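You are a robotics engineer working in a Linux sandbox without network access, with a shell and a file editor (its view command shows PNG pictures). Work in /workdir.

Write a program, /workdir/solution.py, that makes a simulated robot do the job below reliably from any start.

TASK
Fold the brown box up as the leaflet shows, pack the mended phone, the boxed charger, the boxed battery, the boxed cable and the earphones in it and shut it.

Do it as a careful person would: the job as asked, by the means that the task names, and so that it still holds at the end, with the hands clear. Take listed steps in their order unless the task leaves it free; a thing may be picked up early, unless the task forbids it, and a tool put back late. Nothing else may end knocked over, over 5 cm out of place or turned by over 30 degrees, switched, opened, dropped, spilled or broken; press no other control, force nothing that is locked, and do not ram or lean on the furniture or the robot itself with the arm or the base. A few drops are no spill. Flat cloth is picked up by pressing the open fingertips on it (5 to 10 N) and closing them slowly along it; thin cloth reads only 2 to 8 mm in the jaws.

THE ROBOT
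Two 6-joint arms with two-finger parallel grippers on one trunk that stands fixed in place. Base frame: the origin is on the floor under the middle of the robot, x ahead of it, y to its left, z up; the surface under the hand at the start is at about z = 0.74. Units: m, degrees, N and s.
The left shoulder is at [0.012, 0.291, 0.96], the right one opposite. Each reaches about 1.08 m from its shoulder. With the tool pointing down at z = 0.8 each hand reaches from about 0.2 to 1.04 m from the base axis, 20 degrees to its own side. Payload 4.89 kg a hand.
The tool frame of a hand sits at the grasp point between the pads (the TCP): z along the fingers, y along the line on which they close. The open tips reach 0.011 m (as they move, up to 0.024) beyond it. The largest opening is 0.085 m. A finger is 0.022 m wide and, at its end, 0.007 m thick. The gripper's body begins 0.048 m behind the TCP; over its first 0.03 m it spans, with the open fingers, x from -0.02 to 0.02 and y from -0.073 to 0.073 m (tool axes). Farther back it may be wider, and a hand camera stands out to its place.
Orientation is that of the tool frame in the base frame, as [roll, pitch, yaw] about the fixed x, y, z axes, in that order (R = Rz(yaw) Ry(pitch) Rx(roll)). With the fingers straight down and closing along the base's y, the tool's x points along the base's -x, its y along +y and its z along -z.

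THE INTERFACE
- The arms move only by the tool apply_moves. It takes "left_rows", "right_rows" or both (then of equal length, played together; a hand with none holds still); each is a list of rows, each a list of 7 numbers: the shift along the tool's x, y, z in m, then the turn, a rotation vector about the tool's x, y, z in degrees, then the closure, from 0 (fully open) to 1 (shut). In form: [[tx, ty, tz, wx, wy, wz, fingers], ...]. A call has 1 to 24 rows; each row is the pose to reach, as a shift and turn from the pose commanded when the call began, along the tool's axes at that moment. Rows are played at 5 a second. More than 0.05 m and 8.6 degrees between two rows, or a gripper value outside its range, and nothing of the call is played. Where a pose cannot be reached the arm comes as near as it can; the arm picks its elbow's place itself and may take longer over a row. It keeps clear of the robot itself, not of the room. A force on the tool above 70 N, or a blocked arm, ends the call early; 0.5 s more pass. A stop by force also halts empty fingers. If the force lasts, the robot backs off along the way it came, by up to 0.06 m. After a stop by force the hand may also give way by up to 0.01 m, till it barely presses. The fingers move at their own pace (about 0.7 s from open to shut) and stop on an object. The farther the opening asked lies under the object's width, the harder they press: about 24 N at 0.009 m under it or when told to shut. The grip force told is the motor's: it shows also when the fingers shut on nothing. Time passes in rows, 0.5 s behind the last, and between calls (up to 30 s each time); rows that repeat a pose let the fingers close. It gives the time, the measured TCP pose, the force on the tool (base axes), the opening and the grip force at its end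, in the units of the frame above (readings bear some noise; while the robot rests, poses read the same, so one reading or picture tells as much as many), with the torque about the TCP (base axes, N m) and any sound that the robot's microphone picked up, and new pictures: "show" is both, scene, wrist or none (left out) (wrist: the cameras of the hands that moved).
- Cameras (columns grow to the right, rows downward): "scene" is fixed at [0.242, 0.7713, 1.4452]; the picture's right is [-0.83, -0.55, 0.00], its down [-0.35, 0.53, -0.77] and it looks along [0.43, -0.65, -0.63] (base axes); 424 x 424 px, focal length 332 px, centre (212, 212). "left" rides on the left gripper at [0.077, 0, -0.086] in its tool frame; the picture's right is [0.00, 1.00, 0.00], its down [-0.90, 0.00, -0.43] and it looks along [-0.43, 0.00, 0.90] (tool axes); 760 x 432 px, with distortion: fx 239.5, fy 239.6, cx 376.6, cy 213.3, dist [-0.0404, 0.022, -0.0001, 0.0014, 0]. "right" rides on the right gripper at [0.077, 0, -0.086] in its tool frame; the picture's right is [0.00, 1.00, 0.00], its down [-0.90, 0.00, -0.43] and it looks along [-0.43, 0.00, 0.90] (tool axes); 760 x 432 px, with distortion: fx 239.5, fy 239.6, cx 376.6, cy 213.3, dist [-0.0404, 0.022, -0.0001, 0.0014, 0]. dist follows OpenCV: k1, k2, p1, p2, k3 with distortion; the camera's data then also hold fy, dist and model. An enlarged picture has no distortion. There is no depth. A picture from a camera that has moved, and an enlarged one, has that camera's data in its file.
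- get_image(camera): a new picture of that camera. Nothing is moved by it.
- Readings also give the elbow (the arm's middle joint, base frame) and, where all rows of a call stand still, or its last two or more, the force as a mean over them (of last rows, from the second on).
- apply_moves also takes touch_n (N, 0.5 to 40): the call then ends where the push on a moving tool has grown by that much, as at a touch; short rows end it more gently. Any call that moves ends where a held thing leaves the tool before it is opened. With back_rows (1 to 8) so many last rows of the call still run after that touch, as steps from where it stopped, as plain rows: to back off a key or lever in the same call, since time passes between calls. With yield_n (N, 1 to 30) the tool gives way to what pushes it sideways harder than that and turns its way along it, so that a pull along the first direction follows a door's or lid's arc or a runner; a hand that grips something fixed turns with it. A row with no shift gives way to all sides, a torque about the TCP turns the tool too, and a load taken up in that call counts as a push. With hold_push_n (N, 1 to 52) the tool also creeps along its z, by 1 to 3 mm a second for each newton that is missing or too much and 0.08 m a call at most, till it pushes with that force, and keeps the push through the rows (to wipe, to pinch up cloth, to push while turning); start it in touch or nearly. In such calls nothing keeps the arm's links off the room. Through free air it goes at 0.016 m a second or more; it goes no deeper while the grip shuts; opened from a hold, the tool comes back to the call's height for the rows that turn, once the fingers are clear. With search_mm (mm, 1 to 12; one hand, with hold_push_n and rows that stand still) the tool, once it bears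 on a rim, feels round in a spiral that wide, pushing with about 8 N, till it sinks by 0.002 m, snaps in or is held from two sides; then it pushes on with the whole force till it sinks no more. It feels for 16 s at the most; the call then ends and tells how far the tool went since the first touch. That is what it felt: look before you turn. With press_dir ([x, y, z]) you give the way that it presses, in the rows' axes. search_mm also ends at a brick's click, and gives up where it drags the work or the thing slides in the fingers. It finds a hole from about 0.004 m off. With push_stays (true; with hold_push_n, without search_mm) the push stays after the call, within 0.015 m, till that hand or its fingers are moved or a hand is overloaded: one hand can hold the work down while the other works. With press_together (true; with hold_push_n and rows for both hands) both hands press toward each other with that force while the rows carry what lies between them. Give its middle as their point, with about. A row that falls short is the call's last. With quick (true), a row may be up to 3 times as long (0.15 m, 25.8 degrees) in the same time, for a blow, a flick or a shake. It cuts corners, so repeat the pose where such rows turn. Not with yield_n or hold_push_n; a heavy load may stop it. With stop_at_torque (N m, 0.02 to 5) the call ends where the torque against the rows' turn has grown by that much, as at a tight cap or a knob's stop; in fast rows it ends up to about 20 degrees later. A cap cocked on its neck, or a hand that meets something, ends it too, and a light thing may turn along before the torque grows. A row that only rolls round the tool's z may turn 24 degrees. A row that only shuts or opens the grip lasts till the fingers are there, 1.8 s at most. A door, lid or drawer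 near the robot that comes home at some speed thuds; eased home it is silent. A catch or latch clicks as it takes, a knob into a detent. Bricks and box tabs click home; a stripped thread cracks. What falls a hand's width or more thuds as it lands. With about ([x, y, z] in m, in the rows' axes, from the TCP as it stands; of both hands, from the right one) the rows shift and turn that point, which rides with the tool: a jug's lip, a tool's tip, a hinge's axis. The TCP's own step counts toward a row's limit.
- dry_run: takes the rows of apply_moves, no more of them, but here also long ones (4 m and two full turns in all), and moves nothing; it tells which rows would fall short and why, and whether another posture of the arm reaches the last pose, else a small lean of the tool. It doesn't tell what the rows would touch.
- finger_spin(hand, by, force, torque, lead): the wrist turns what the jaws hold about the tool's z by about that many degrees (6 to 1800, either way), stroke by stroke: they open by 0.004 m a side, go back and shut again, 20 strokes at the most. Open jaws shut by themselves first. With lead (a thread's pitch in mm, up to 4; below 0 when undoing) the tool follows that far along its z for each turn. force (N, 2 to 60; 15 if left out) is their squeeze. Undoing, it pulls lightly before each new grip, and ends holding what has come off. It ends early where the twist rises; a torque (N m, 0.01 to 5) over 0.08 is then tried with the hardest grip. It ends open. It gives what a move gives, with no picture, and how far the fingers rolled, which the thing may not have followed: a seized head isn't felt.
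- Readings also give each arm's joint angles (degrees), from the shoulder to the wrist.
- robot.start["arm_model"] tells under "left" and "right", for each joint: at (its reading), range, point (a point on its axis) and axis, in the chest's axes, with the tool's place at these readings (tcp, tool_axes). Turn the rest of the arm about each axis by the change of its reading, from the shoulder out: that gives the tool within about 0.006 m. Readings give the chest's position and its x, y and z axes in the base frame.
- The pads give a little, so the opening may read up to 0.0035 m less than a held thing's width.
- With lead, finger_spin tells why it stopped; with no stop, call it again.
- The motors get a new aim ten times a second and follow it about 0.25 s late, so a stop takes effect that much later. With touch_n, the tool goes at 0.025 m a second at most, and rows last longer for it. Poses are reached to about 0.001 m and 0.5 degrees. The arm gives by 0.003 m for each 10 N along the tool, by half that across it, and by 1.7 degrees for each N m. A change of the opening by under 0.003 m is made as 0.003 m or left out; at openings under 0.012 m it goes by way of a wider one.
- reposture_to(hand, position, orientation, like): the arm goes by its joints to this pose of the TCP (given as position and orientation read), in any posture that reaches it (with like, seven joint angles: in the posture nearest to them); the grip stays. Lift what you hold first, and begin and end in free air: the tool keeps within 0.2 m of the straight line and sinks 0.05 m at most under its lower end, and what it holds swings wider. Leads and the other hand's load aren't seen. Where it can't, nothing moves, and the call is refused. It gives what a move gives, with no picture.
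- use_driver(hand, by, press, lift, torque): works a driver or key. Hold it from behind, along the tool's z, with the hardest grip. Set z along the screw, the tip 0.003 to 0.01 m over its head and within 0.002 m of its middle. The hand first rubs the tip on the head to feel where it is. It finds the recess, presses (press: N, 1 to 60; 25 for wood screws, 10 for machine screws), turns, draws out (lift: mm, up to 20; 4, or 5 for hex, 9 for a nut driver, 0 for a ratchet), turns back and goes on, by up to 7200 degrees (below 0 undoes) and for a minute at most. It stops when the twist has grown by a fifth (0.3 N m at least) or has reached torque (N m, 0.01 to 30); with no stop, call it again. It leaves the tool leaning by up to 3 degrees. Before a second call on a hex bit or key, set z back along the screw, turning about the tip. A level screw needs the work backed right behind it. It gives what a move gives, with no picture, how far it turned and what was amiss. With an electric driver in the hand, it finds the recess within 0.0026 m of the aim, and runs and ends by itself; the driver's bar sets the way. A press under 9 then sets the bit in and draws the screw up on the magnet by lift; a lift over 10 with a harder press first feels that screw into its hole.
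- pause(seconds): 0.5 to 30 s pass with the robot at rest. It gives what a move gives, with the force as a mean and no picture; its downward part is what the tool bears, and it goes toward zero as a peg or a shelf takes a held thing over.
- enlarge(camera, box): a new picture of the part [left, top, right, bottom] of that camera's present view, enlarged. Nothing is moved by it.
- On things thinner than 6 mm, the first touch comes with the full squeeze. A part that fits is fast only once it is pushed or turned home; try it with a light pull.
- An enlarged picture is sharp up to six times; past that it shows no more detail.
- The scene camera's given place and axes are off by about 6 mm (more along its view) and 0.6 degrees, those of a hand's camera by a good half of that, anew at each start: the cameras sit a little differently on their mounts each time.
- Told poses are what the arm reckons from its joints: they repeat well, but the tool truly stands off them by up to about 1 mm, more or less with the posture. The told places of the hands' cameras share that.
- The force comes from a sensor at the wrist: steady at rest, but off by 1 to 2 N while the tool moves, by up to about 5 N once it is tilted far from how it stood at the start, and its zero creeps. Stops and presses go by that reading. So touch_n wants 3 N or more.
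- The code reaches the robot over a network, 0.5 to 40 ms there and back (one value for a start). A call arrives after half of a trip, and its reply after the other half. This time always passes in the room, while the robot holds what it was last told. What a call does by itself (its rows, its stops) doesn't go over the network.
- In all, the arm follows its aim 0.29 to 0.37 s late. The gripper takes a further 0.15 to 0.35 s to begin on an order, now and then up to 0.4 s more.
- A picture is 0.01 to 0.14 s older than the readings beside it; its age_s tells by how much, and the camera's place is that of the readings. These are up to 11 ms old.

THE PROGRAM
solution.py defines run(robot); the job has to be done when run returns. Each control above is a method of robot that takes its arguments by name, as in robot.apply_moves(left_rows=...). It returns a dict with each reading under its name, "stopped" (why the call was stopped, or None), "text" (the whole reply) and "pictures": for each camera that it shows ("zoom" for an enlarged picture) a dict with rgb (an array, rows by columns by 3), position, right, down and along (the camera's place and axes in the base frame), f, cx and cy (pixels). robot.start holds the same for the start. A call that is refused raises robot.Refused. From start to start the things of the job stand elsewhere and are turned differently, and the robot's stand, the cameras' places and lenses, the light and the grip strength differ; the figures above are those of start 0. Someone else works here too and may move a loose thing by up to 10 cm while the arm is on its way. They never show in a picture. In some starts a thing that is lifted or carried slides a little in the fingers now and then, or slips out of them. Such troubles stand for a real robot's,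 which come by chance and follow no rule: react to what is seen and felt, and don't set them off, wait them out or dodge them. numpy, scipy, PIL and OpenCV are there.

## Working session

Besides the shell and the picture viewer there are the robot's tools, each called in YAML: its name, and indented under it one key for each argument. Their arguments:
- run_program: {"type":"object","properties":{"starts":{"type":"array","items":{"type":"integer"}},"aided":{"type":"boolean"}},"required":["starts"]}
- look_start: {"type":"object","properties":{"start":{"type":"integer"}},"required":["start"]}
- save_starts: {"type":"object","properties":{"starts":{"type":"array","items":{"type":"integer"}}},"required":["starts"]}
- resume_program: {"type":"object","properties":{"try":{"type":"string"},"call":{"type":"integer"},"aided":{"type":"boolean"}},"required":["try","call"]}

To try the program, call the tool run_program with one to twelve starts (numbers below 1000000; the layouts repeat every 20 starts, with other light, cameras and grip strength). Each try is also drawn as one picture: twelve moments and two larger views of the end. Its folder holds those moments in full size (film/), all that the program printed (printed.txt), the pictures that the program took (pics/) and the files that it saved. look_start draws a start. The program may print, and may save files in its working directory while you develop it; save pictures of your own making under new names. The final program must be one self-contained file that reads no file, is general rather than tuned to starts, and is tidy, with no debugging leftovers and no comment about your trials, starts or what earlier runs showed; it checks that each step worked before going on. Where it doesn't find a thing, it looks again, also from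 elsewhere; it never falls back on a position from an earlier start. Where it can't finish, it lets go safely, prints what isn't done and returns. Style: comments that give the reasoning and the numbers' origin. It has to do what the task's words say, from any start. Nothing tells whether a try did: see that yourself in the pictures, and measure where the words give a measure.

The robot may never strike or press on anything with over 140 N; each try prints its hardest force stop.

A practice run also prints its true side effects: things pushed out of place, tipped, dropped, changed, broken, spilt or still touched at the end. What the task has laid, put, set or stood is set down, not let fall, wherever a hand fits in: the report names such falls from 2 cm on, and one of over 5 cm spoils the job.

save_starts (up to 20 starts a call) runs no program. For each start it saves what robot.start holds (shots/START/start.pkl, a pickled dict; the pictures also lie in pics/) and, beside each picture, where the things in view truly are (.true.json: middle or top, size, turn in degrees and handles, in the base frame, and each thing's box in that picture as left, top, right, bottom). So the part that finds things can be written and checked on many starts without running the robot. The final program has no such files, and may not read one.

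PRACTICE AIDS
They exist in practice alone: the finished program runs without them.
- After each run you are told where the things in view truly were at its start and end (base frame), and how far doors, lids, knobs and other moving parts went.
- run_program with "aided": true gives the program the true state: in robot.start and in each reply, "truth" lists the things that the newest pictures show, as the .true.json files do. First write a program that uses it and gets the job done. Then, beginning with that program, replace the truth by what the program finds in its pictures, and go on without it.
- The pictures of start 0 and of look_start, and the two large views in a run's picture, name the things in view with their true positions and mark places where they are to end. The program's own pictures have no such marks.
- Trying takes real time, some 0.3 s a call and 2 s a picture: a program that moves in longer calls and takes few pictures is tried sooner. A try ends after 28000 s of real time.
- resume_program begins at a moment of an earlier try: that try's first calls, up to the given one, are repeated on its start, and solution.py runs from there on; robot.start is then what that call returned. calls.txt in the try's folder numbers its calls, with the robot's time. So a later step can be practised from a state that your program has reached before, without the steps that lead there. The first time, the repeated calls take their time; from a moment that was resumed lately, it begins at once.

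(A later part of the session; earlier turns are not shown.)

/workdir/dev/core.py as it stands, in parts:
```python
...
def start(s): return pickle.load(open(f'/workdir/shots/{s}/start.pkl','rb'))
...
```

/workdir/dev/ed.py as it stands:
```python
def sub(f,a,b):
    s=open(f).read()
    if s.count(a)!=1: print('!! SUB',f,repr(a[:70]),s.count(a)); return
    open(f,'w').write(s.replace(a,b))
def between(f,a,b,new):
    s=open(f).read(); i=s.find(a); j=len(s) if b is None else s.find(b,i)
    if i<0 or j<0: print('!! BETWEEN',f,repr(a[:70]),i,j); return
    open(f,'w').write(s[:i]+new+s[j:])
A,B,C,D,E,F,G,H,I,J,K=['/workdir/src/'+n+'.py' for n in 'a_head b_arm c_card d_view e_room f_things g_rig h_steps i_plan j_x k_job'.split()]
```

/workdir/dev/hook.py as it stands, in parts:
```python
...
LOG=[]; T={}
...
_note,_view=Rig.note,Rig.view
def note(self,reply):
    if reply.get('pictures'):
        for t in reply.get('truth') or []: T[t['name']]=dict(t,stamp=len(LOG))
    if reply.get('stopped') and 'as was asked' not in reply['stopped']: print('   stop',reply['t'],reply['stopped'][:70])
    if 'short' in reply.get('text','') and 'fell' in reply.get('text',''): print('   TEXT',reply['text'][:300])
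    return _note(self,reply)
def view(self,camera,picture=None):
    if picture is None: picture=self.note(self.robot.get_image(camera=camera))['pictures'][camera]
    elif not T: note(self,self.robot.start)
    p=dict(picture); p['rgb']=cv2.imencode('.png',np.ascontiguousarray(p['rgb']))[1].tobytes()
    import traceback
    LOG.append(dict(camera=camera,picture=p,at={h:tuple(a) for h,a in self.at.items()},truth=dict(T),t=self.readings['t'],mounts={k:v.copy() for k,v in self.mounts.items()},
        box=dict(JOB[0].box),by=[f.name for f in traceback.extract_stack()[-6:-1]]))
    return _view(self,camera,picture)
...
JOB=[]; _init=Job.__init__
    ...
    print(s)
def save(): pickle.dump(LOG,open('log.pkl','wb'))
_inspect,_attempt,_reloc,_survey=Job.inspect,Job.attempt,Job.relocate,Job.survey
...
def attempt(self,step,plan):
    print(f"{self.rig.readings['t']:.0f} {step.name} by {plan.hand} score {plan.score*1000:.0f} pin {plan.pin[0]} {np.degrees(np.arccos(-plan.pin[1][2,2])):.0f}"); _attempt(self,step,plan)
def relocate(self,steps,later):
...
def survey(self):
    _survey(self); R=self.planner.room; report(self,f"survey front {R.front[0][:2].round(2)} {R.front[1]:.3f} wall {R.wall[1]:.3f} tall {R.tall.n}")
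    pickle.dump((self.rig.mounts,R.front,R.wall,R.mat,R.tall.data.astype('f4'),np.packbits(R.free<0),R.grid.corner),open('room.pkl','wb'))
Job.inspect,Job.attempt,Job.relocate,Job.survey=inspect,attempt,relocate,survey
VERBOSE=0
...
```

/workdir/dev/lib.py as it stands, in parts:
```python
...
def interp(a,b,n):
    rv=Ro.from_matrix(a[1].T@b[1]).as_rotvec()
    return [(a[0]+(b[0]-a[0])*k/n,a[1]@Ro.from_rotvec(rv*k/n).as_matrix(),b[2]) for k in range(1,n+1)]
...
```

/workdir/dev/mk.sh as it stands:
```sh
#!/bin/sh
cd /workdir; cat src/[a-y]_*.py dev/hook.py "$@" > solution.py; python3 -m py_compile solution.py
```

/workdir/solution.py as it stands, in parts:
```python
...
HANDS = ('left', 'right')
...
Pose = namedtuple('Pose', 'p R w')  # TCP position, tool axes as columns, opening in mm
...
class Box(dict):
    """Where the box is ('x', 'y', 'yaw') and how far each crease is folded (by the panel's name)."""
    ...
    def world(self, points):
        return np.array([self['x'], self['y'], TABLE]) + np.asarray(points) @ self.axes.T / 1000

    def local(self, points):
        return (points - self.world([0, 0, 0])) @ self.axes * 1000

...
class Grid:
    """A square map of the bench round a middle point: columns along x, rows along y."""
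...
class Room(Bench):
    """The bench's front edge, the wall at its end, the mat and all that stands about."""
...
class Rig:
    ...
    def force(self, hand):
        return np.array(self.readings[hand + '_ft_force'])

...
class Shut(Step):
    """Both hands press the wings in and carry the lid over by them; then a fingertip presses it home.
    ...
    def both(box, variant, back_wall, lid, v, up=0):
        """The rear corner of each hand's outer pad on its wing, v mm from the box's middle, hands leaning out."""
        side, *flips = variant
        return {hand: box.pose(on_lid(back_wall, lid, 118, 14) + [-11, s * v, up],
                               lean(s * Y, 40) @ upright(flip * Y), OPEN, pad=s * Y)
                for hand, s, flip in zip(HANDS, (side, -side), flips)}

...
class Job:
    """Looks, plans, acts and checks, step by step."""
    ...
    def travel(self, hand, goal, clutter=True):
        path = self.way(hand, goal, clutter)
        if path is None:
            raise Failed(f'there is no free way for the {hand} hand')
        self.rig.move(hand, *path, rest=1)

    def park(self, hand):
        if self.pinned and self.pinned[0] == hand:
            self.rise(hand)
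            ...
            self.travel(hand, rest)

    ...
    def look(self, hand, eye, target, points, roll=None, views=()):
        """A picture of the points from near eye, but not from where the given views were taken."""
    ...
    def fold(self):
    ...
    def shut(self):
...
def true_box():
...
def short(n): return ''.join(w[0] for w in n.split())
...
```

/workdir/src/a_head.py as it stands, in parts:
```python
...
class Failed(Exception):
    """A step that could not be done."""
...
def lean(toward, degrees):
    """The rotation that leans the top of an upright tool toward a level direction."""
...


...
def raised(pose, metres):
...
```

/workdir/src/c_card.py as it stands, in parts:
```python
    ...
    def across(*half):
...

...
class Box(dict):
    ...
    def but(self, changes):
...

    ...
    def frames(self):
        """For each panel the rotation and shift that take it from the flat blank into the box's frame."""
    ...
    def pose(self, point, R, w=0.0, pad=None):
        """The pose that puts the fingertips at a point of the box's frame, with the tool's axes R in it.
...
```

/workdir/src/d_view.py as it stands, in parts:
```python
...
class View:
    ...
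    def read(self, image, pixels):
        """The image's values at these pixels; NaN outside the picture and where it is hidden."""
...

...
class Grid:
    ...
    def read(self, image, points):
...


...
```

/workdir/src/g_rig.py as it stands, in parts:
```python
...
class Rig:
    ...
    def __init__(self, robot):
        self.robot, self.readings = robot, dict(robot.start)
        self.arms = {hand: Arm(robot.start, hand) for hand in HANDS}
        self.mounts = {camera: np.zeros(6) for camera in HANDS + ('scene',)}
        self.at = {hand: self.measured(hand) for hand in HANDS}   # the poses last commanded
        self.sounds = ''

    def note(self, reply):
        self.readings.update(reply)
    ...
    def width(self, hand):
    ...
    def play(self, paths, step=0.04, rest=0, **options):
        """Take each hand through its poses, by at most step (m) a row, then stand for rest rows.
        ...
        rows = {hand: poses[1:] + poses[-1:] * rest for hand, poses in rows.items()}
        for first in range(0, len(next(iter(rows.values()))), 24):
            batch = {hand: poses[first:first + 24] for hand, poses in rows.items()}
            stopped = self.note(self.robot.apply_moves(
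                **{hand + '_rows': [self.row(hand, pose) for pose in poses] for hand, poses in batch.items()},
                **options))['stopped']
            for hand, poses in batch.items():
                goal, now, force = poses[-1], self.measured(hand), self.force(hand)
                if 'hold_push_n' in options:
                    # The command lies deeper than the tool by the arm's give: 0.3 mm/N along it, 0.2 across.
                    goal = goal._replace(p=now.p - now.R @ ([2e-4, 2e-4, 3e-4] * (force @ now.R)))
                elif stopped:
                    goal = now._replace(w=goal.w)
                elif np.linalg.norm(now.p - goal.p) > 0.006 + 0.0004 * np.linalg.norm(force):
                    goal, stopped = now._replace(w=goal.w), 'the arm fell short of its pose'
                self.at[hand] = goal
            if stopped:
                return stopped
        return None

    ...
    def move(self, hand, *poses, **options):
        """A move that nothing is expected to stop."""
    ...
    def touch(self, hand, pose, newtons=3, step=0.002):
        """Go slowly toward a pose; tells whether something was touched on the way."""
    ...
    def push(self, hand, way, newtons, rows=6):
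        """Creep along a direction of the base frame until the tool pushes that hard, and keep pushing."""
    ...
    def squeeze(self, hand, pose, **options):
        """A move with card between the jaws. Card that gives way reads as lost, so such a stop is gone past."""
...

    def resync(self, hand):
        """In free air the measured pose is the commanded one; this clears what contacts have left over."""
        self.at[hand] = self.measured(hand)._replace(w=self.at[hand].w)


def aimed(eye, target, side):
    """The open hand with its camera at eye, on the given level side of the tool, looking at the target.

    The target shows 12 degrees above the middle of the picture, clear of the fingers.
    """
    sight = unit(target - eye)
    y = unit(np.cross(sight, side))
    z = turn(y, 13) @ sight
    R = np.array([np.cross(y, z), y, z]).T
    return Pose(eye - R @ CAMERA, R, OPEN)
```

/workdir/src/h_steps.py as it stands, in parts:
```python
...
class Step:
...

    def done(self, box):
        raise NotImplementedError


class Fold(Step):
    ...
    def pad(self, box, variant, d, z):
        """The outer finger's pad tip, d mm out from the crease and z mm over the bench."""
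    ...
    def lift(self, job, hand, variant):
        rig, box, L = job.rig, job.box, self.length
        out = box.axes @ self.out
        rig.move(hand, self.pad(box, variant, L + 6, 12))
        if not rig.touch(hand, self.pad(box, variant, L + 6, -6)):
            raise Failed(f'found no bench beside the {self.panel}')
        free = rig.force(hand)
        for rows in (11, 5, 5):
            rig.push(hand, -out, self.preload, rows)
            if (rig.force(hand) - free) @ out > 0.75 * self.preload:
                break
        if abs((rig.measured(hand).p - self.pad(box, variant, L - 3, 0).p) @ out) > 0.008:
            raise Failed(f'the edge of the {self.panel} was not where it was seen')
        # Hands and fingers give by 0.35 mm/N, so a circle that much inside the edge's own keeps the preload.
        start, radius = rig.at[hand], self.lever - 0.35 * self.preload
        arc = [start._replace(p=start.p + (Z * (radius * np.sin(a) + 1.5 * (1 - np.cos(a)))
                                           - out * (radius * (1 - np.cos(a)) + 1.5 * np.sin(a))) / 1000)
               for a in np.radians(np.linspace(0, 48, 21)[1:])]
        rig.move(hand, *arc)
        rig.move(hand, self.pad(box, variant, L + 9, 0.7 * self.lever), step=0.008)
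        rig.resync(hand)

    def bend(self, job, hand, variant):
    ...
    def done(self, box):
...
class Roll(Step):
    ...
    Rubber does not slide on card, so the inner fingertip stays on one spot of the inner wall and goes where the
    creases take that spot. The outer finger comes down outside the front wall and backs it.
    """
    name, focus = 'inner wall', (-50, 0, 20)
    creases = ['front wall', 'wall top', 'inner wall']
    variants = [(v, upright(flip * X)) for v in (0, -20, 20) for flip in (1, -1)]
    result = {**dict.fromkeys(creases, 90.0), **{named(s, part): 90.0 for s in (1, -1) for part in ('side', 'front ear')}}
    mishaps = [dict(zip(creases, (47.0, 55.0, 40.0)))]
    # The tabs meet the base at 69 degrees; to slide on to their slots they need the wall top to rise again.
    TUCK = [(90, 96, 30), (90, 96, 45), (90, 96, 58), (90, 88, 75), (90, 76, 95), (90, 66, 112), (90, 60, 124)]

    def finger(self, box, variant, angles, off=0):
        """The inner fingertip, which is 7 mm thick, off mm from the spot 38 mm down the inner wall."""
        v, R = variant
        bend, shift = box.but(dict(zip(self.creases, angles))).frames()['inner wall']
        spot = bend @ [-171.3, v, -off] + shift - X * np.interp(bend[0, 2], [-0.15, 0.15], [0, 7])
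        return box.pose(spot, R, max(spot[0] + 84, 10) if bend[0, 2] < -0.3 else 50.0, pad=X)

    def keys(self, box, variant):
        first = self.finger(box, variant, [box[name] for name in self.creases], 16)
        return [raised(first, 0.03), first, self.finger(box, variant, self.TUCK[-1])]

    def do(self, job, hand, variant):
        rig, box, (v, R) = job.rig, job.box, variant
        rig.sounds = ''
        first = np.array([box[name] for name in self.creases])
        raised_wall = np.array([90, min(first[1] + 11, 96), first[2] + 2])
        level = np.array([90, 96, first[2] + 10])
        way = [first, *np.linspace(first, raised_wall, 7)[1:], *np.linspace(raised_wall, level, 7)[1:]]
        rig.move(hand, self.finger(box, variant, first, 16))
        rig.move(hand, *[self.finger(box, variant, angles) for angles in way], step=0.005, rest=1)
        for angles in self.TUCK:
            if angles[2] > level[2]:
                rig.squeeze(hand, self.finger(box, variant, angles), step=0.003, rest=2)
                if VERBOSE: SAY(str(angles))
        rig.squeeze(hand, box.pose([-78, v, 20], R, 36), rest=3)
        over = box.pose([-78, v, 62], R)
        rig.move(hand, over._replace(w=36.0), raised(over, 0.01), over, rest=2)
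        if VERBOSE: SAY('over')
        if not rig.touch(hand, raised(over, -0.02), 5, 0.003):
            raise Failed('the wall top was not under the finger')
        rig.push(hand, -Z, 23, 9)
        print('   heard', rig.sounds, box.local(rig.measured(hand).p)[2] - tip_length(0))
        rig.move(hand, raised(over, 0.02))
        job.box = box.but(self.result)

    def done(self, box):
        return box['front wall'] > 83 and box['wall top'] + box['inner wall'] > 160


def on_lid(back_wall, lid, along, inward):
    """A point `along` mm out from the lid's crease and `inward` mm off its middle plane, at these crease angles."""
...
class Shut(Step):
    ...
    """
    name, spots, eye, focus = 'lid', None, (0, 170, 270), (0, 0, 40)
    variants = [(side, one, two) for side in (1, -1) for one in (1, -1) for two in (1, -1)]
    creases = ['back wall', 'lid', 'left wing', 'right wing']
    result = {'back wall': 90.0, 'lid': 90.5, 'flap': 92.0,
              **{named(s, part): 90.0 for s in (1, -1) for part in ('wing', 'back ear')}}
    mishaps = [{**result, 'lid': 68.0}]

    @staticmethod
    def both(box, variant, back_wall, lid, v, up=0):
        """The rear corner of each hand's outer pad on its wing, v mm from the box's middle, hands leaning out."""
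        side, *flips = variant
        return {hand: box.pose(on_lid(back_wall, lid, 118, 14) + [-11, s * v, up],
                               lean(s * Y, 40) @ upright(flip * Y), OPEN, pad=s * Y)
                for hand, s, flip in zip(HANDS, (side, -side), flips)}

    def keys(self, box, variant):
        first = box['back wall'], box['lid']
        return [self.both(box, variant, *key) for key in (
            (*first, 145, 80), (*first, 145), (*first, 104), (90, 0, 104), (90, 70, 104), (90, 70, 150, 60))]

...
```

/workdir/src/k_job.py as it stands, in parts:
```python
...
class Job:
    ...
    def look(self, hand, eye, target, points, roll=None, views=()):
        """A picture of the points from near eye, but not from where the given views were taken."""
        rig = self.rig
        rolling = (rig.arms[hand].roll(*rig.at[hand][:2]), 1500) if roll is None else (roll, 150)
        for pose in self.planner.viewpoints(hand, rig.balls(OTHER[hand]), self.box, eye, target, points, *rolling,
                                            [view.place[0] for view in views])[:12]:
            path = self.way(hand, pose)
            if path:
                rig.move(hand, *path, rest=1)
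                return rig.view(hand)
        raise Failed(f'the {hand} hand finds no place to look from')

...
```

```bash
cd /workdir; python3 - <<'E'
exec(open('dev/ed.py').read())
between(H,"    # The tabs meet the base at 69","    def done(self, box):\n        return box['front wall'] > 83",'''
    def finger(self, box, variant, angles, off=0):
        """The inner fingertip, which is 7 mm thick, off mm from a spot near the inner wall's edge."""
        v, R = variant
        bend, shift = box.but(dict(zip(self.creases, angles))).frames()['inner wall']
        down, slope = np.interp(sum(angles), [195, 240], [38, 41]), np.interp(sum(angles), [195, 240], [0, 12])
        spot = bend @ [-133.3 - down, v, -off] + shift - X * np.interp(bend[0, 2], [-0.15, 0.15], [0, 7])
        w = spot[0] + 83 + 35 * np.tan(np.radians(slope)) if sum(angles) > 200 and angles[0] > 85 else 50.0
        return box.pose(spot, lean(X, slope) @ R, w, pad=X)

    @staticmethod
    def astride(box, variant, w, slope):
        """The jaws, w mm apart, told to shut to the finished wall's 9 mm and bearing 3 mm on the inner wall."""
        v, R = variant
        return box.pose([w - 86 - 35 * np.tan(np.radians(slope)), v, 8], lean(X, slope) @ R, w, pad=X)._replace(w=9.0)

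    def keys(self, box, variant):
        first = self.finger(box, variant, [box[name] for name in self.creases], 16)
        return [raised(first, 0.03), first, self.astride(box, variant, 35, 12), self.astride(box, variant, 10, 0)]

    def tuck(self, rig, hand, box, variant):
        first = np.array([box[name] for name in self.creases])
        up = np.array([90, min(first[1] + 11, 96), first[2] + 2])
        level = np.array([90, 96, first[2] + 10])
        rig.move(hand, self.finger(box, variant, first, 16))
        rig.move(hand, *[self.finger(box, variant, angles) for angles in
                         [first, *np.linspace(first, up, 7)[1:], *np.linspace(up, level, 7)[1:]]], step=0.005, rest=1)
        for angle in (25, 42, 58):
            if angle > level[2] or angle == 58:
                rig.squeeze(hand, self.finger(box, variant, (90, 96, angle)), step=0.003, rest=2)
        # Here the tabs meet the base, and wedge unless the inner wall rises as they slide on to their slots.
        # With the hand leaning inward, the closing finger rises too and takes the wall along.
        for slope in (12, 10, 8, 6, 4, 2, 1, 1):
            rig.squeeze(hand, self.astride(box, variant, rig.width(hand), np.clip(rig.width(hand) - 9, 1, slope)),
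                        step=0.002, rest=3)
            if rig.width(hand) < 10.5:
                break
        w = rig.width(hand)
        rig.squeeze(hand, box.pose([-78, variant[0], 12], variant[1], max(30, w + 12)), rest=3)
        rig.move(hand, raised(rig.at[hand], 0.06))
        if w > 13:
            raise Failed('the tabs stuck short of their slots')

    def do(self, job, hand, variant):
        rig, box = job.rig, job.box
        rig.sounds = ''
        if not self.rolled(box):
            self.tuck(rig, hand, box, variant)
        job.box = box.but(self.result)
        for v, newtons in ((variant[0], 23), (30, 38), (-30, 38)):
            over = box.pose([-78, v, 62], variant[1])
            rig.squeeze(hand, over, rest=3)
            if not rig.touch(hand, raised(over, -0.02), 5, 0.003):
                raise Failed('the wall top was not under the finger')
            rig.push(hand, -Z, newtons, 9)
            rig.move(hand, raised(over, 0.02), rest=1)
            if rig.sounds.count('click') >= 2:
                break

    @staticmethod
    def rolled(box):
        return box['front wall'] > 83 and box['wall top'] + box['inner wall'] > 160

''')
sub(H,"        return box['front wall'] > 83 and box['wall top'] + box['inner wall'] > 160\n\n\ndef on_lid","        return self.rolled(box)\n\n\ndef on_lid")
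sub(H,'''        if not self.rolled(box):
            self.tuck(rig, hand, box, variant)
''','''        self.tuck(rig, hand, box, variant)
''')
sub(H,'''    @staticmethod
    def rolled(box):
        return box['front wall'] > 83 and box['wall top'] + box['inner wall'] > 160

''','')
sub(H,"return self.rolled(box)","return box['front wall'] > 83 and box['wall top'] + box['inner wall'] > 160")
sub(H,'''        rig.move(hand, self.pad(box, variant, L + 9, 0.7 * self.lever), step=0.008)
        rig.resync(hand)
''','''        rig.move(hand, self.pad(box, variant, L + 9, 0.7 * self.lever), step=0.008, rest=1)
''')
sub(G,"        self.sounds = ''\n\n","        self.adrift = set()    # hands whose command has crept in a push, by an amount that is not told\n        self.sounds = ''\n\n")
between(G,"                if 'hold_push_n' in options:","                self.at[hand] = goal",'''                if 'hold_push_n' in options:
                    # The command lies deeper than the tool by the arm's give: 0.3 mm/N along it, 0.2 across.
                    goal = goal._replace(p=now.p - now.R @ ([2e-4, 2e-4, 3e-4] * (force @ now.R)))
                    self.adrift.add(hand)
                elif stopped or (hand in self.adrift and rest and np.linalg.norm(force) < 4):
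                    goal = now._replace(w=goal.w)
                    self.adrift.discard(hand)
                elif hand not in self.adrift and np.linalg.norm(now.p - goal.p) > 0.006 + 0.0004 * np.linalg.norm(force):
                    goal, stopped = now._replace(w=goal.w), 'the arm fell short of its pose'
''')
between(G,"\n    def resync(self, hand):","\n\ndef aimed","")
sub(K,"        rig.resync(hand)\n","")
sub(K,'''            if path:
                rig.move(hand, *path, rest=1)
                return rig.view(hand)
''','''            if path and not rig.play({hand: path}, rest=1):
                return rig.view(hand)
''')
sub('dev/hook.py',"\n    if 'short' in reply.get('text','') and 'fell' in reply.get('text',''): print('   TEXT',reply['text'][:300])","\n    if 'short' in reply.get('text',''): print('   TEXT',reply['text'][:300])\n    if reply.get('heard'): print('   heard',reply['t'],reply['heard'])")
E
grep -n "resync\|VERBOSE\|print(" src/*.py; python3 - <<'E'
import json
s=open('/workdir/runs/056_start0/calls.txt').read().splitlines(); print(len(s), s[-12:])
E
```

```text
src/h_steps.py:114:            print('   shift', 1000 * (rig.measured(hand).p - edge.p) @ box.axes @ self.out)
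src/h_steps.py:123:        print('   held', held)
src/k_job.py:192:                print(f'{step.name}: {trouble}')
src/k_job.py:259:                    print(f'lid: {trouble}')
173 ['162 422.0 s apply_moves', '163 423.8 s apply_moves', '164 425.5 s apply_moves', '165 427.1 s apply_moves', '166 428.6 s apply_moves', '167 430.0 s apply_moves', '168 431.0 s apply_moves', '169 432.5 s apply_moves', '170 434.4 s apply_moves', '171 437.0 s apply_moves', '172 438.2 s apply_moves', '173 439.9 s apply_moves']
```

```bash
cd /workdir; python3 - <<'E'
exec(open('dev/ed.py').read())
HK='dev/hook.py'
sub(HK,"def note(self,reply):\n","CALLS=[0]; STATES={}\ndef note(self,reply):\n    CALLS[0]+=reply is not self.robot.start\n")
sub(HK,"def save(): pickle.dump(LOG,open('log.pkl','wb'))","""def mark(job):
    r=job.rig
    STATES[CALLS[0]]=dict(box=dict(job.box),mounts={k:v.copy() for k,v in r.mounts.items()},at={h:tuple(a) for h,a in r.at.items()},adrift=set(r.adrift),pinned=job.pinned,seen_by=job.seen_by,T=dict(T),
        arms={h:dict(a.__dict__) for h,a in r.arms.items()},things=getattr(job,'things',None) and {k:tuple(v) for k,v in job.things.items()})
    return f'#{CALLS[0]}'
def save():
    pickle.dump(LOG,open('log.pkl','wb')); R=JOB[0].planner.room
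    if isinstance(R,Room): pickle.dump((STATES,dict(front=R.front,wall=R.wall,mat=R.mat,free=R.free.astype('f2'),tall=R.tall.data.astype('f4'),grid=R.grid.__dict__)),open('state.pkl','wb'))
def restore(robot,blob,call):
    import zlib,base64
    s,r=pickle.loads(zlib.decompress(base64.b85decode(blob))); CALLS[0]=call
    robot.start.setdefault('arm_model',{h:{'point':[[0,0,0]]} for h in HANDS}); robot.start.setdefault('chest position',[0,0,0])
    job=Job(robot); rig=job.rig; T.update(s['T'])
    for h in HANDS: rig.arms[h].__dict__.update(s['arms'][h]); rig.at[h]=Pose(*s['at'][h])
    rig.mounts.update(s['mounts']); rig.adrift=s['adrift']; job.box=Box(s['box']); job.pinned=s['pinned']; job.seen_by=s['seen_by']
    if s['things']: job.things={k:Thing(*v) for k,v in s['things'].items()}
    R=job.planner.room=Room.__new__(Room); R.front,R.wall,R.mat=r['front'],r['wall'],r['mat']; R.tall=cKDTree(r['tall']); R.grid=Grid([0,0],1,1); R.grid.__dict__.update(r['grid'])
    c=r['free']; R.free=(ndimage.distance_transform_edt(~c)-ndimage.distance_transform_edt(c))*R.grid.cell
    return job""")
sub(HK,"""    pickle.dump((self.rig.mounts,R.front,R.wall,R.mat,R.tall.data.astype('f4'),np.packbits(R.free<0),R.grid.corner),open('room.pkl','wb'))\n""","")
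sub(HK,"free=R.free.astype('f2')","free=R.free<0")
sub(HK,"""print(f"{self.rig.readings['t']:.0f} {step.name} by""","""print(f"{self.rig.readings['t']:.0f} {mark(self)} {step.name} by""")
E
cat > dev/res.py <<'E'
# usage: res.py RUN CALL runfile  -> builds solution.py that restores the job's state of that moment
import sys,pickle,zlib,base64,subprocess
run,call,f=sys.argv[1],int(sys.argv[2]),sys.argv[3]
import glob
S,r=pickle.load(open(glob.glob(f'/workdir/runs/{run}*/state.pkl')[0],'rb'))
if call not in S: sys.exit(f'no such mark {list(S)}')
blob=base64.b85encode(zlib.compress(pickle.dumps((S[call],r)),9))
open('/workdir/dev/_blob.py','w').write(f'BLOB={blob!r}\nCALL={call}\n')
subprocess.run(['/workdir/dev/mk.sh','dev/_blob.py',f])
E
cat > dev/r2.py <<'E'
def run(robot):
    job=Job(robot)
    try:
        job.survey(); job.fold(); print('folded',mark(job))
        m=job.planner.room.mat.mean(0)
        for h,roll,H in (('right',0,0.25),('left',90,0.25)):
            try: job.look(h,m+Z*H,m,job.planner.room.mat,roll); job.park(h)
            except Failed as e: print(e)
        print('shut',mark(job)); job.shut()
    except Failed as e: print('FAILED',e)
    finally: save()
E
dev/mk.sh dev/r2.py
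```

```text
(no output)
```

run_program:
  starts: [0]
  aided: true

```text
start 0: the program ran to its end; ended at 803 s after 313 calls; force stops 0; side effects: none; picture: runs/061_start0/film.png
truly, at the start (base frame, m): brown box middle [0.643, 0.075, 0.741], turned -108.0 degrees; mended phone middle [0.765, -0.308, 0.754], turned 103.0 degrees; brown box inside top [0.645, 0.075, 0.743], turned -108.0 degrees; boxed charger middle [0.681, -0.349, 0.758], turned 96.0 degrees; boxed battery middle [0.662, -0.245, 0.754], turned 105.0 degrees; boxed cable middle [0.593, -0.365, 0.755], turned 102.0 degrees; earphones middle [0.574, -0.262, 0.755], turned 94.0 degrees; brown box front wall middle [0.544, 0.108, 0.741], turned to -0.0 degrees (shut 90.0, open 0.0); brown box wall top middle [0.52, 0.116, 0.741], turned to -0.0 degrees (shut 90.0, open 0.0); brown box inner wall middle [0.495, 0.124, 0.741], turned to -0.0 degrees (shut 90.0, open 0.0); brown box right front ear middle [0.5, -0.019, 0.741], turned to -0.0 degrees (shut 90.0, open 0.0); brown box left front ear middle [0.584, 0.236, 0.741], turned to -0.0 degrees (shut 90.0, open 0.0); brown box right side middle [0.601, -0.052, 0.741], turned to 0.0 degrees (shut 90.0, open 0.0); brown box left side middle [0.685, 0.203, 0.741], turned to 0.0 degrees (shut 90.0, open 0.0); brown box back wall middle [0.742, 0.043, 0.741], turned to -0.0 degrees (shut 90.0, open 0.0); brown box right back ear middle [0.7, -0.084, 0.741], turned to 0.0 degrees (shut 90.0, open 0.0)
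truly, at the end (base frame, m): brown box middle [0.218, 0.21, 0.108], turned -160.0 degrees; mended phone middle [0.765, -0.308, 0.754], turned 103.0 degrees; brown box inside top [0.217, 0.212, 0.107], turned -160.0 degrees; boxed charger middle [0.681, -0.349, 0.758], turned 96.0 degrees; boxed battery middle [0.662, -0.245, 0.754], turned 105.0 degrees; boxed cable middle [0.593, -0.365, 0.755], turned 102.0 degrees; earphones middle [0.574, -0.262, 0.755], turned 94.0 degrees; box folding leaflet middle [0.902, 0.402, 0.873], turned -92.0 degrees; small black mat middle [0.666, -0.295, 0.743], turned 100.0 degrees
truly, parts that move: brown box front wall turns from 90 (shut) to 0 (open) degrees: -0 at the start, -0 to 90.6 on the way, 89.3 at the end; brown box wall top turns from 90 (shut) to 0 (open) degrees: -0 at the start, -0 to 98.3 on the way, 88.4 at the end; brown box inner wall turns from 90 (shut) to 0 (open) degrees: -0 at the start, -0 to 104.5 on the way, 90.7 at the end; brown box right front ear turns from 90 (shut) to 0 (open) degrees: -0 at the start, -73.3 to 143.8 on the way, 89.6 at the end; brown box left front ear turns from 90 (shut) to 0 (open) degrees: -0 at the start, -73.9 to 146 on the way, 89.6 at the end; brown box right side turns from 90 (shut) to 0 (open) degrees: 0 at the start, 0 to 159.2 on the way, 89.6 at the end; brown box left side turns from 90 (shut) to 0 (open) degrees: 0 at the start, 0 to 159.4 on the way, 89.3 at the end; brown box back wall turns from 90 (shut) to 0 (open) degrees: -0 at the start, -0.1 to 82.8 on the way, 33.4 at the end
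58 survey front [1. 0.] 0.388 wall -0.591 tall 2586 err=[0.4, 0.2],-0.4 
58 #31 left side by left score 30 pin (35, -70) 25
   shift -0.059601364043682215
   held 14.385409274678285
113   after l err=[1.0, -1.4],0.1 ls=90/88 lfe=-38/-37 lbe=-38/0
113 #52 right side by right score 27 pin (35, 40) 25
   shift -3.293260407303429
   held 12.707871576310488
175   after r err=[0.4, -0.5],-0.4 rs=88/88 rfe=-37/-37 rbe=-36/-37
175 #76 right ears by right score 36 pin (35, 40) 25
230   after r err=[0.0, -0.7],-0.5 rs=88/88 rfe=84/84 rbe=87/86
230 #94 left ears by left score 7 pin (-35, -70) 25
308   after l err=[1.3, -0.9],0.0 ls=91/88 lfe=76/86 lbe=93/82
308 #120 front wall by right score 28 pin (35, 40) 25
   shift -5.9484204578642785
   held 3.706750598570128
   TEXT t: 374.1
left_position: [0.7006, 0.1125, 0.7686]
left_orientation: [178.8, 25.3, 71.3]
left_ft_force: [2.7, -1.0, 31.6]
left_still pressing with: 30
left_wrist_torque: [0.02, -0.13, 0.06]
left_grip_width: 0.0
left_grip_force: 13.6
left_joint angles: [6.3, 45.0, 0.0, 87.7, 128.1, 65.1, -103.2]
left_e
378   after r err=[-0.2, -0.7],-0.1 fw=49/51 wt=43/41 iw=4/3 lfe=76/86 lbe=93/82
378 #146 inner wall by right score 36 pin (35, 40) 25
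   heard 402.5 click, click
420   after r err=[-0.4, -1.0],-0.3 fw=89/89 wt=88/88 iw=90/91 lbe=93/82
420 #167 right wing by right score 25 pin (160, 70) 25
   shift -1.3919575808625888
   held 6.3039670049897945
486   after r err=[-1.1, -0.2],-0.1 lbe=93/82 rw=55/57
520 relocated [-81. -21.] 10 cpu 2 err=[-0.7, -1.0],-0.2 lbe=93/82
520 #202 left wing by left score 28 pin (160, -70) 25
   shift 1.0657658091350852
   held 5.315072906367325
577   after l err=[0.1, -1.5],-0.1 lbe=93/82 lw=59/59
577 #224 flap by right score 24 pin (160, 70) 25
   shift -3.7264333497173454
   held 4.411349000022555
653   after r err=[-1.4, 0.5],-0.4 f=101/101 lbe=93/82
653 #248 back wall by right score 16 pin (-35, 40) 25
708   after r err=[-1.1, 0.3],-0.2 bw=38/38 lbe=93/84
   TEXT t: 709.6
left_position: [0.547, 0.0941, 0.8125]
left_orientation: [-180.0, -25.0, 170.5]
left_ft_force: [-0.2, 1.5, -1.2]
left_wrist_torque: [-0.16, 0.02, 0.06]
left_grip_width: 0.0
left_grip_force: 19.4
left_joint angles: [18.9, 37.0, 0.0, 88.2, 100.5, 86.1, 8.5]
left_elbow: [0.3001, 0.3301, 1.299]
735 relocated [-20.  -2.] 0 cpu 0 err=[-0.2, -1.9],-0.2 lbe=93/85
folded #282
shut #290
   heard 779.8 thud
FAILED the box is not to be seen
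```

View /workdir/runs/061_start0/film.png

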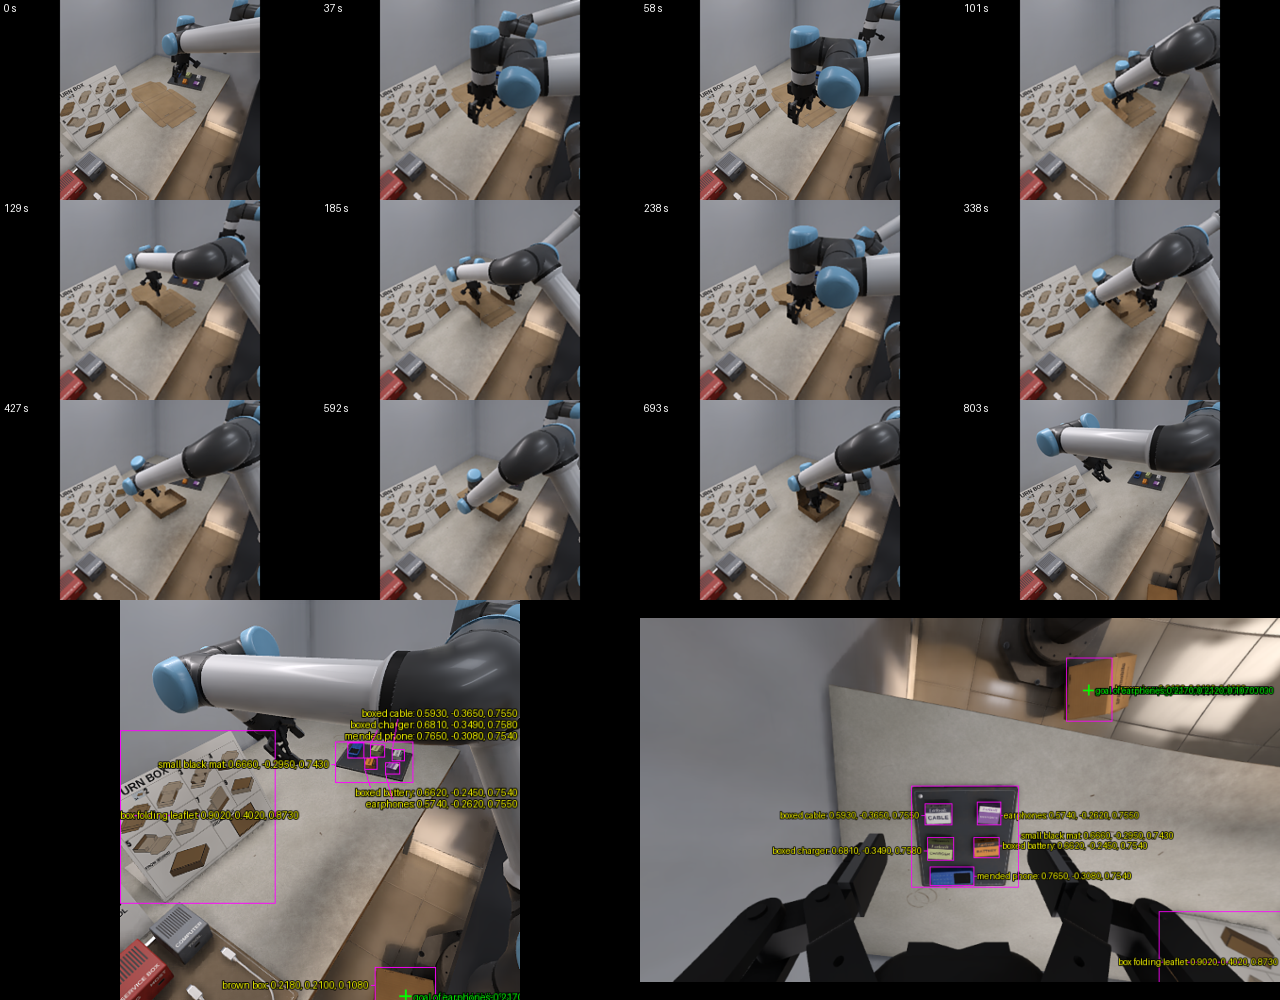

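```bash
cd /workdir; sed -n 286,314p runs/061_start0/calls.txt | tr '\n' ';'; ls runs/061_start0/film; cat dev/show.py
```

```text
286 749.5 s apply_moves;287 750.6 s apply_moves;288 750.6 s get_image;289 756.1 s apply_moves;290 757.1 s apply_moves;291 760.4 s apply_moves;292 763.3 s apply_moves;293 764.3 s apply_moves;294 766.2 s apply_moves;295 768.8 s apply_moves;296 773.7 s apply_moves;297 777.9 s apply_moves;298 779.8 s apply_moves;299 781.0 s apply_moves;300 783.8 s apply_moves;301 786.3 s apply_moves;302 789.6 s apply_moves;303 789.6 s get_image;304 792.5 s apply_moves;305 792.6 s get_image;306 795.9 s apply_moves;307 795.9 s get_image;308 797.9 s apply_moves;309 797.9 s get_image;310 801.2 s apply_moves;311 801.2 s get_image;312 803.1 s apply_moves;313 803.1 s get_image;00_0s.png
01_37s.png
02_58s.png
03_101s.png
04_129s.png
05_185s.png
06_238s.png
07_338s.png
08_427s.png
09_592s.png
10_693s.png
11_803s.png
exec(open('/workdir/dev/core.py').read())
L,arms=loadlog(sys.argv[1]); ims=[]
for t in sys.argv[2:]:
    i=min(range(len(L)),key=lambda i:abs(L[i]['t']-float(t))); e=L[i]; b=L[min(i+1,len(L)-1)]['box']
    im=overlay(e['view'],b); cv2.putText(im,f"{i} {e['t']} {e['camera']}",(5,20),0,0.6,(255,255,0),2); ims.append(im if im.shape[1]==760 else cv2.resize(im,(760,432)))
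if len(ims)%2: ims.append(ims[0]*0)
Image.fromarray(np.vstack([np.hstack(ims[i:i+2]) for i in range(0,len(ims),2)])).save('pics/t.png')
```

```bash
cd /workdir; cat > dev/x4.py <<'E'
def run(robot):
    job=restore(robot,BLOB,CALL); rig=job.rig; step=Shut(); box=job.box
    plan=job.planner.plan(step,box); variant=plan.variant; print(plan,box.world([0,0,0]),box['yaw'],box['back wall'],box['lid'])
    K=['back wall','lid','left wing','right wing','flap']
    def s(tag):
        rig.view('scene'); rig.view('left'); tb=true_box()
        print(tag,[((rig.force(h)@box.axes).round(1).tolist()) for h in HANDS],' '.join(f'{short(k)}={tb[k]:.1f}' for k in K),'box',box.local(tb.world([0,0,0]))[:2].round(1),f"{tb['yaw']-box['yaw']:.1f}")
    def go(keys, st, **options):
        poses = [step.both(box, variant, *key) for key in keys]
        rig.play({hand: [pair[hand] for pair in poses] for hand in HANDS}, st, **options); s(str(np.round(keys[-1])))
    try:
        for hand, pose in step.keys(box, variant)[0].items(): job.travel(hand, pose)
        first = box['back wall'], box['lid']
        go([(*first, 145, 30)], 0.04)
        go([(*first, 145)], 0.005, touch_n=5)
        go([(*first, 104)], 0.005, rest=1)
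        for a in (60,90): go([(angle, 0, 104) for angle in np.linspace(a-22, a, 4)[1:]], 0.01)
        for a in (20,40): go([(90, angle, 104) for angle in np.linspace(a-20, a, 5)[1:]], 0.01)
    finally: save()
E
python3 dev/res.py 061 290 dev/x4.py; ls -la solution.py; sed -n 1,200p dev/e16.py | cut -c1-220 | tail -50
```

```text
-rw-r--r-- 1 agent agent 110441 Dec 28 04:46 solution.py
def run(robot):
    b=P(robot); b.frame()
    RL=rot(X,-25)@rz(-90)@DOWN; RR=rot(X,25)@rz(90)@DOWN
    b.move(right=b.pose((0,-200,200),DOWN,85))
    # drag by the two open tips
    b.move(left=[b.pose((40,0,100),rz(-90)@DOWN,85),b.pose((40,0,12),rz(-90)@DOWN,85)])
    b.move(left=(b.c['left'][0]-Z*0.02,),touch_n=4,v=0.002); print('tip z',b.pos('left')[2]-0.0096)
    b.move(left=(None,),hold=5,hold_push_n=12)
    p,R,g=b.c['left']; b.move(left=(p+b.Q@np.array([0,0.02,0]),rz(-8)@R),hold_push_n=12,v=0.006,w=3); b.say('drag')
    b.move(left=(b.c['left'][0]+Z*0.1,)); b.ang('dragged',['scene','left'],['box']); print(b.T['brown box']['yaw']+90-np.degrees(np.arctan2(b.Q[1,0],b.Q[0,0])))
    b.frame()
    b.hold('left',0,70,RL)
    b.fold2('right',(0,-111.5,0),-Y,45,DOWN,12,170,'rs',wait=1)
    robot.pause(seconds=20); b.ang('later',['right'],['rs'])
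```

resume_program:
  try: "061_start0"
  call: 290
  aided: true

```text
start 0: the program ran to its end; ended at 779 s after 23 calls; force stops 0; side effects: parcel right dust is still touched; parcel left dust is still touched; picture: runs/062_start0/film.png
truly, at the start (base frame, m): brown box middle [0.643, 0.075, 0.741], turned -108.0 degrees; mended phone middle [0.765, -0.308, 0.754], turned 103.0 degrees; brown box inside top [0.645, 0.075, 0.743], turned -108.0 degrees; boxed charger middle [0.681, -0.349, 0.758], turned 96.0 degrees; boxed battery middle [0.662, -0.245, 0.754], turned 105.0 degrees; boxed cable middle [0.593, -0.365, 0.755], turned 102.0 degrees; earphones middle [0.574, -0.262, 0.755], turned 94.0 degrees; brown box front wall middle [0.544, 0.108, 0.741], turned to -0.0 degrees (shut 90.0, open 0.0); brown box wall top middle [0.52, 0.116, 0.741], turned to -0.0 degrees (shut 90.0, open 0.0); brown box inner wall middle [0.495, 0.124, 0.741], turned to -0.0 degrees (shut 90.0, open 0.0); brown box right front ear middle [0.5, -0.019, 0.741], turned to -0.0 degrees (shut 90.0, open 0.0); brown box left front ear middle [0.584, 0.236, 0.741], turned to -0.0 degrees (shut 90.0, open 0.0); brown box right side middle [0.601, -0.052, 0.741], turned to 0.0 degrees (shut 90.0, open 0.0); brown box left side middle [0.685, 0.203, 0.741], turned to 0.0 degrees (shut 90.0, open 0.0); brown box back wall middle [0.742, 0.043, 0.741], turned to -0.0 degrees (shut 90.0, open 0.0); brown box right back ear middle [0.7, -0.084, 0.741], turned to 0.0 degrees (shut 90.0, open 0.0)
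truly, at the end (base frame, m): brown box middle [0.359, 0.088, 0.742], turned -101.0 degrees; mended phone middle [0.765, -0.308, 0.754], turned 103.0 degrees; brown box inside top [0.36, 0.088, 0.743], turned -101.0 degrees; boxed charger middle [0.681, -0.349, 0.758], turned 96.0 degrees; brown box left lid wing middle [0.536, 0.161, 0.839], turned to 99.2 degrees (shut 90.0, open 0.0); brown box right lid wing middle [0.496, -0.046, 0.84], turned to 93.0 degrees (shut 90.0, open 0.0); brown box lid flap middle [0.565, 0.049, 0.889], turned to 101.5 degrees (shut 90.0, open 0.0); brown box lid middle [0.526, 0.056, 0.826], turned to 1.0 degrees (shut 90.0, open 0.0); brown box left back ear middle [0.454, 0.158, 0.764], turned to 85.4 degrees (shut 90.0, open 0.0); brown box right back ear middle [0.421, -0.011, 0.765], turned to 85.9 degrees (shut 90.0, open 0.0); brown box back wall middle [0.455, 0.07, 0.757], turned to 42.8 degrees (shut 90.0, open 0.0); brown box left side middle [0.38, 0.198, 0.764], turned to 89.3 degrees (shut 90.0, open 0.0); brown box right side middle [0.338, -0.021, 0.765], turned to 89.6 degrees (shut 90.0, open 0.0); brown box wall top middle [0.282, 0.103, 0.787], turned to 88.4 degrees (shut 90.0, open 0.0); brown box front wall middle [0.278, 0.104, 0.765], turned to 89.3 degrees (shut 90.0, open 0.0); small black mat middle [0.666, -0.295, 0.743], turned 100.0 degrees
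truly, parts that move: brown box front wall turns from 90 (shut) to 0 (open) degrees: -0 at the start, -0 to 90.6 on the way, 89.3 at the end; brown box wall top turns from 90 (shut) to 0 (open) degrees: -0 at the start, -0 to 98.3 on the way, 88.4 at the end; brown box inner wall turns from 90 (shut) to 0 (open) degrees: -0 at the start, -0 to 104.5 on the way, 90.7 at the end; brown box right front ear turns from 90 (shut) to 0 (open) degrees: -0 at the start, -73.3 to 143.8 on the way, 89.6 at the end; brown box left front ear turns from 90 (shut) to 0 (open) degrees: -0 at the start, -73.9 to 146 on the way, 89.6 at the end; brown box right side turns from 90 (shut) to 0 (open) degrees: 0 at the start, 0 to 159.2 on the way, 89.6 at the end; brown box left side turns from 90 (shut) to 0 (open) degrees: 0 at the start, 0 to 159.4 on the way, 89.3 at the end; brown box back wall turns from 90 (shut) to 0 (open) degrees: -0 at the start, -0.1 to 82.8 on the way, 42.8 at the end
Plan(score=np.float64(0.013859076659669303), hand=None, variant=(1, 1, 1), pin=None) [0.54641442 0.05125705 0.74      ] -10.732443507612496 38.4551687811401 0.0
[ 38.   0. 145.  30.] [[0.2, 0.4, -1.1], [-0.7, -0.0, 0.8]] bw=38.2 l=0.1 lw=59.4 rw=57.4 f=101.5 box [0.2 1.7] 0.4
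[ 38.   0. 145.] [[0.4, -0.1, -0.9], [-0.5, -0.3, 1.1]] bw=38.2 l=0.1 lw=59.4 rw=57.4 f=101.5 box [0.2 1.7] 0.4
[ 38.   0. 104.] [[0.0, 5.3, -1.4], [-0.0, -5.7, 1.2]] bw=36.3 l=-0.1 lw=96.1 rw=92.2 f=101.5 box [-0.6  1. ] -0.1
[ 60.   0. 104.] [[0.7, 5.5, -1.7], [-0.3, -5.0, 0.4]] bw=41.7 l=-0.1 lw=98.8 rw=92.4 f=101.5 box [-27.5   2. ] -0.1
[ 90.   0. 104.] [[0.6, 4.9, -1.3], [-0.5, -5.4, 0.8]] bw=42.8 l=-0.1 lw=99.3 rw=93.0 f=101.5 box [-100.5    1.7] -0.2
[ 90.  20. 104.] [[0.8, 4.8, -1.4], [-0.2, -5.0, 0.5]] bw=47.4 l=0.9 lw=99.1 rw=92.9 f=101.5 box [-137.1    1.6] -0.1
[ 90.  40. 104.] [[0.9, 5.1, -0.3], [-0.7, -4.8, 0.3]] bw=42.8 l=1.0 lw=99.2 rw=93.0 f=101.5 box [-191.1    1.5] -0.1
```

```bash
cd /workdir; ls runs | sed -n 36,46p; awk '/^def run/,0' runs/042_start12/solution.py | cut -c1-240; cat runs/042_start12/printed.txt | cut -c1-200 | tail -30
```

```text
037_start12
038_start12
039_start12
040_start12
041_start12
042_start12
043_start16
043_start18
043_start2
043_start22
043_start6
def run(robot):
    b=P(robot); b.C=np.array([0.540,-0.014,0.74]); b.Q=rz(1.0)
    N=['bw','l','lf','rlw','llw','box']
    def A(t,pic=None):
        a=b.ang(f'{t} L{np.round(b.Q.T@b.F("left"),1)} R{np.round(b.Q.T@b.F("right"),1)}',['left','right'],N,pic)
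        if abs(a['box'][0][0])>30: raise SystemExit
    def V(sg,bw,l,v,up=0):
        R=rot(X,-40*sg)@DOWN
        return b.pose(onlid(bw,l,118,14)+[-11,sg*v,up],R,85,sg*np.sign(R[1,1]))
    def both(ws,**k): return b.move(left=[V(1,*w) for w in ws],right=[V(-1,*w) for w in ws],**k)
    both([(41,0,140,80),(41,0,140)]); A('at')
    both([(41,0,104)],v=0.005,hold=1); A('in','a')
    both([(a,0,104) for a in np.linspace(41,90,8)[1:]],v=0.01); A('bw')
    for l1,l2 in ((0,15),(15,35),(35,55),(55,70)):
        r=both([(90,l,104) for l in np.linspace(l1,l2,5)[1:]],v=0.01); A(l2)
    both([(90,70,125)],v=0.005,hold=1); A('out'); both([(90,70,150,60)]); A('free','b')
    RH=rot(X,-45)@rz(-90)@DOWN
    b.move(left=(b.W(-20,200,170),b.Q@RH,0))
    R0=rz(90)@DOWN; side=np.sign(R0[:,1]@X); h='right'
    def face(l,up=0): return b.pose(onlid(90,l,135,-1.5-up)+[0,0,0],R0,85,side)
    b.move(right=[(b.W(-80,-100,200),b.Q@R0,0),face(45)])
    for l1,l2 in ((45,70),(70,78),(78,85),(85,91)):
        r=b.move(right=[face(l) for l in np.linspace(l1,l2,5)[1:]],v=0.01,touch_n=25); A(l2)
    robot.pause(seconds=7)
    b.move(right=(b.c[h][0]+Z*0.1,),v=0.01); A('free','c')
    robot.pause(seconds=20); A('later')
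at L[ 1.1  0.3 -0.9] R[-0.2 -0.2 -2.2] box=([0.0, 0.0, 1.0], -89.0, 0) rlw=70.8 llw=57.1 lf=98.4 l=0.1 bw=41.6
in L[ 1.6  6.3 -0.2] R[ 0.6 -7.  -1.8] box=([0.0, 3.0, 1.0], -90.0, 0) llw=92.8 rlw=92.8 lf=98.4 l=0.1 bw=41.1
bw L[ 2.4  6.6 -1.7] R[ 0.1 -5.1 -0.9] box=([-5.0, 1.0, 2.0], -90.0, 0) llw=95.3 rlw=95.3 lf=98.4 l=6.1 bw=83.8
15 L[1.5 7.2 1.6] R[-0.2 -4.9 -0.2] box=([-6.0, 1.0, 1.0], -90.0, 0) rlw=95.5 llw=96.4 lf=98.4 l=11.5 bw=90.5
35 L[1.7 7.  0.5] R[-0.7 -4.9  0.4] box=([-5.0, 1.0, 1.0], -90.0, 0) rlw=95.5 llw=97.0 lf=98.4 l=31.8
55 L[ 1.3  6.8 -0.4] R[ 0.3 -4.4  0.1] box=([-4.0, 0.0, 1.0], -90.0, 0) rlw=96.7 llw=97.0 lf=98.4 l=52.4
70 L[1.6 5.4 0.2] R[-0.4 -3.4 -0.7] box=([-4.0, -1.0, 1.0], -90.0, 0) rlw=97.8 llw=95.2 lf=98.4 l=67.7
out L[ 1.2 -0.  -0.5] R[-0.1 -0.1 -2.2] box=([-4.0, -1.0, 1.0], -90.0, 0) rlw=87.7 llw=87.7 lf=98.4 l=67.7
free L[ 1.6 -0.  -0.9] R[ 0.2 -0.1 -2.6] box=([-4.0, -1.0, 1.0], -90.0, 0) rlw=87.7 llw=87.7 lf=98.4 l=67.7
70 L[ 1.   0.5 -0.7] R[ 1.7 -0.   1.5] box=([-4.0, -1.0, 1.0], -90.0, 0) lf=98.4 l=68.3 llw=87.7 rlw=87.7
78 L[ 1.1  0.9 -0.5] R[ 0.9 -0.3  2.1] box=([-4.0, -1.0, 1.0], -90.0, 0) lf=98.3 l=76.9 llw=87.6 rlw=87.7
85 L[ 1.3  0.6 -0.6] R[-0.8 -0.1  1.7] box=([-4.0, -1.0, 1.0], -90.0, 0) lf=98.3 l=84.6 llw=87.6 rlw=87.7 bw=90.5
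91 L[ 1.1  0.8 -0.5] R[-0.6 -0.6  1.7] box=([-4.0, -1.0, 1.0], -90.0, 0) lf=98.2 l=90.8 rlw=87.7 llw=87.6 bw=90.5
free L[ 1.3  0.8 -0.6] R[ 0.2 -0.4 -0.7] box=([-4.0, -1.0, 1.0], -90.0, 0) lf=98.2 l=91.1 llw=87.6 rlw=87.7
later L[ 1.3  0.8 -0.6] R[ 0.2 -0.4 -0.7] box=([-4.0, -1.0, 1.0], -90.0, 0) lf=98.2 l=91.1 llw=87.6 rlw=87.7
```

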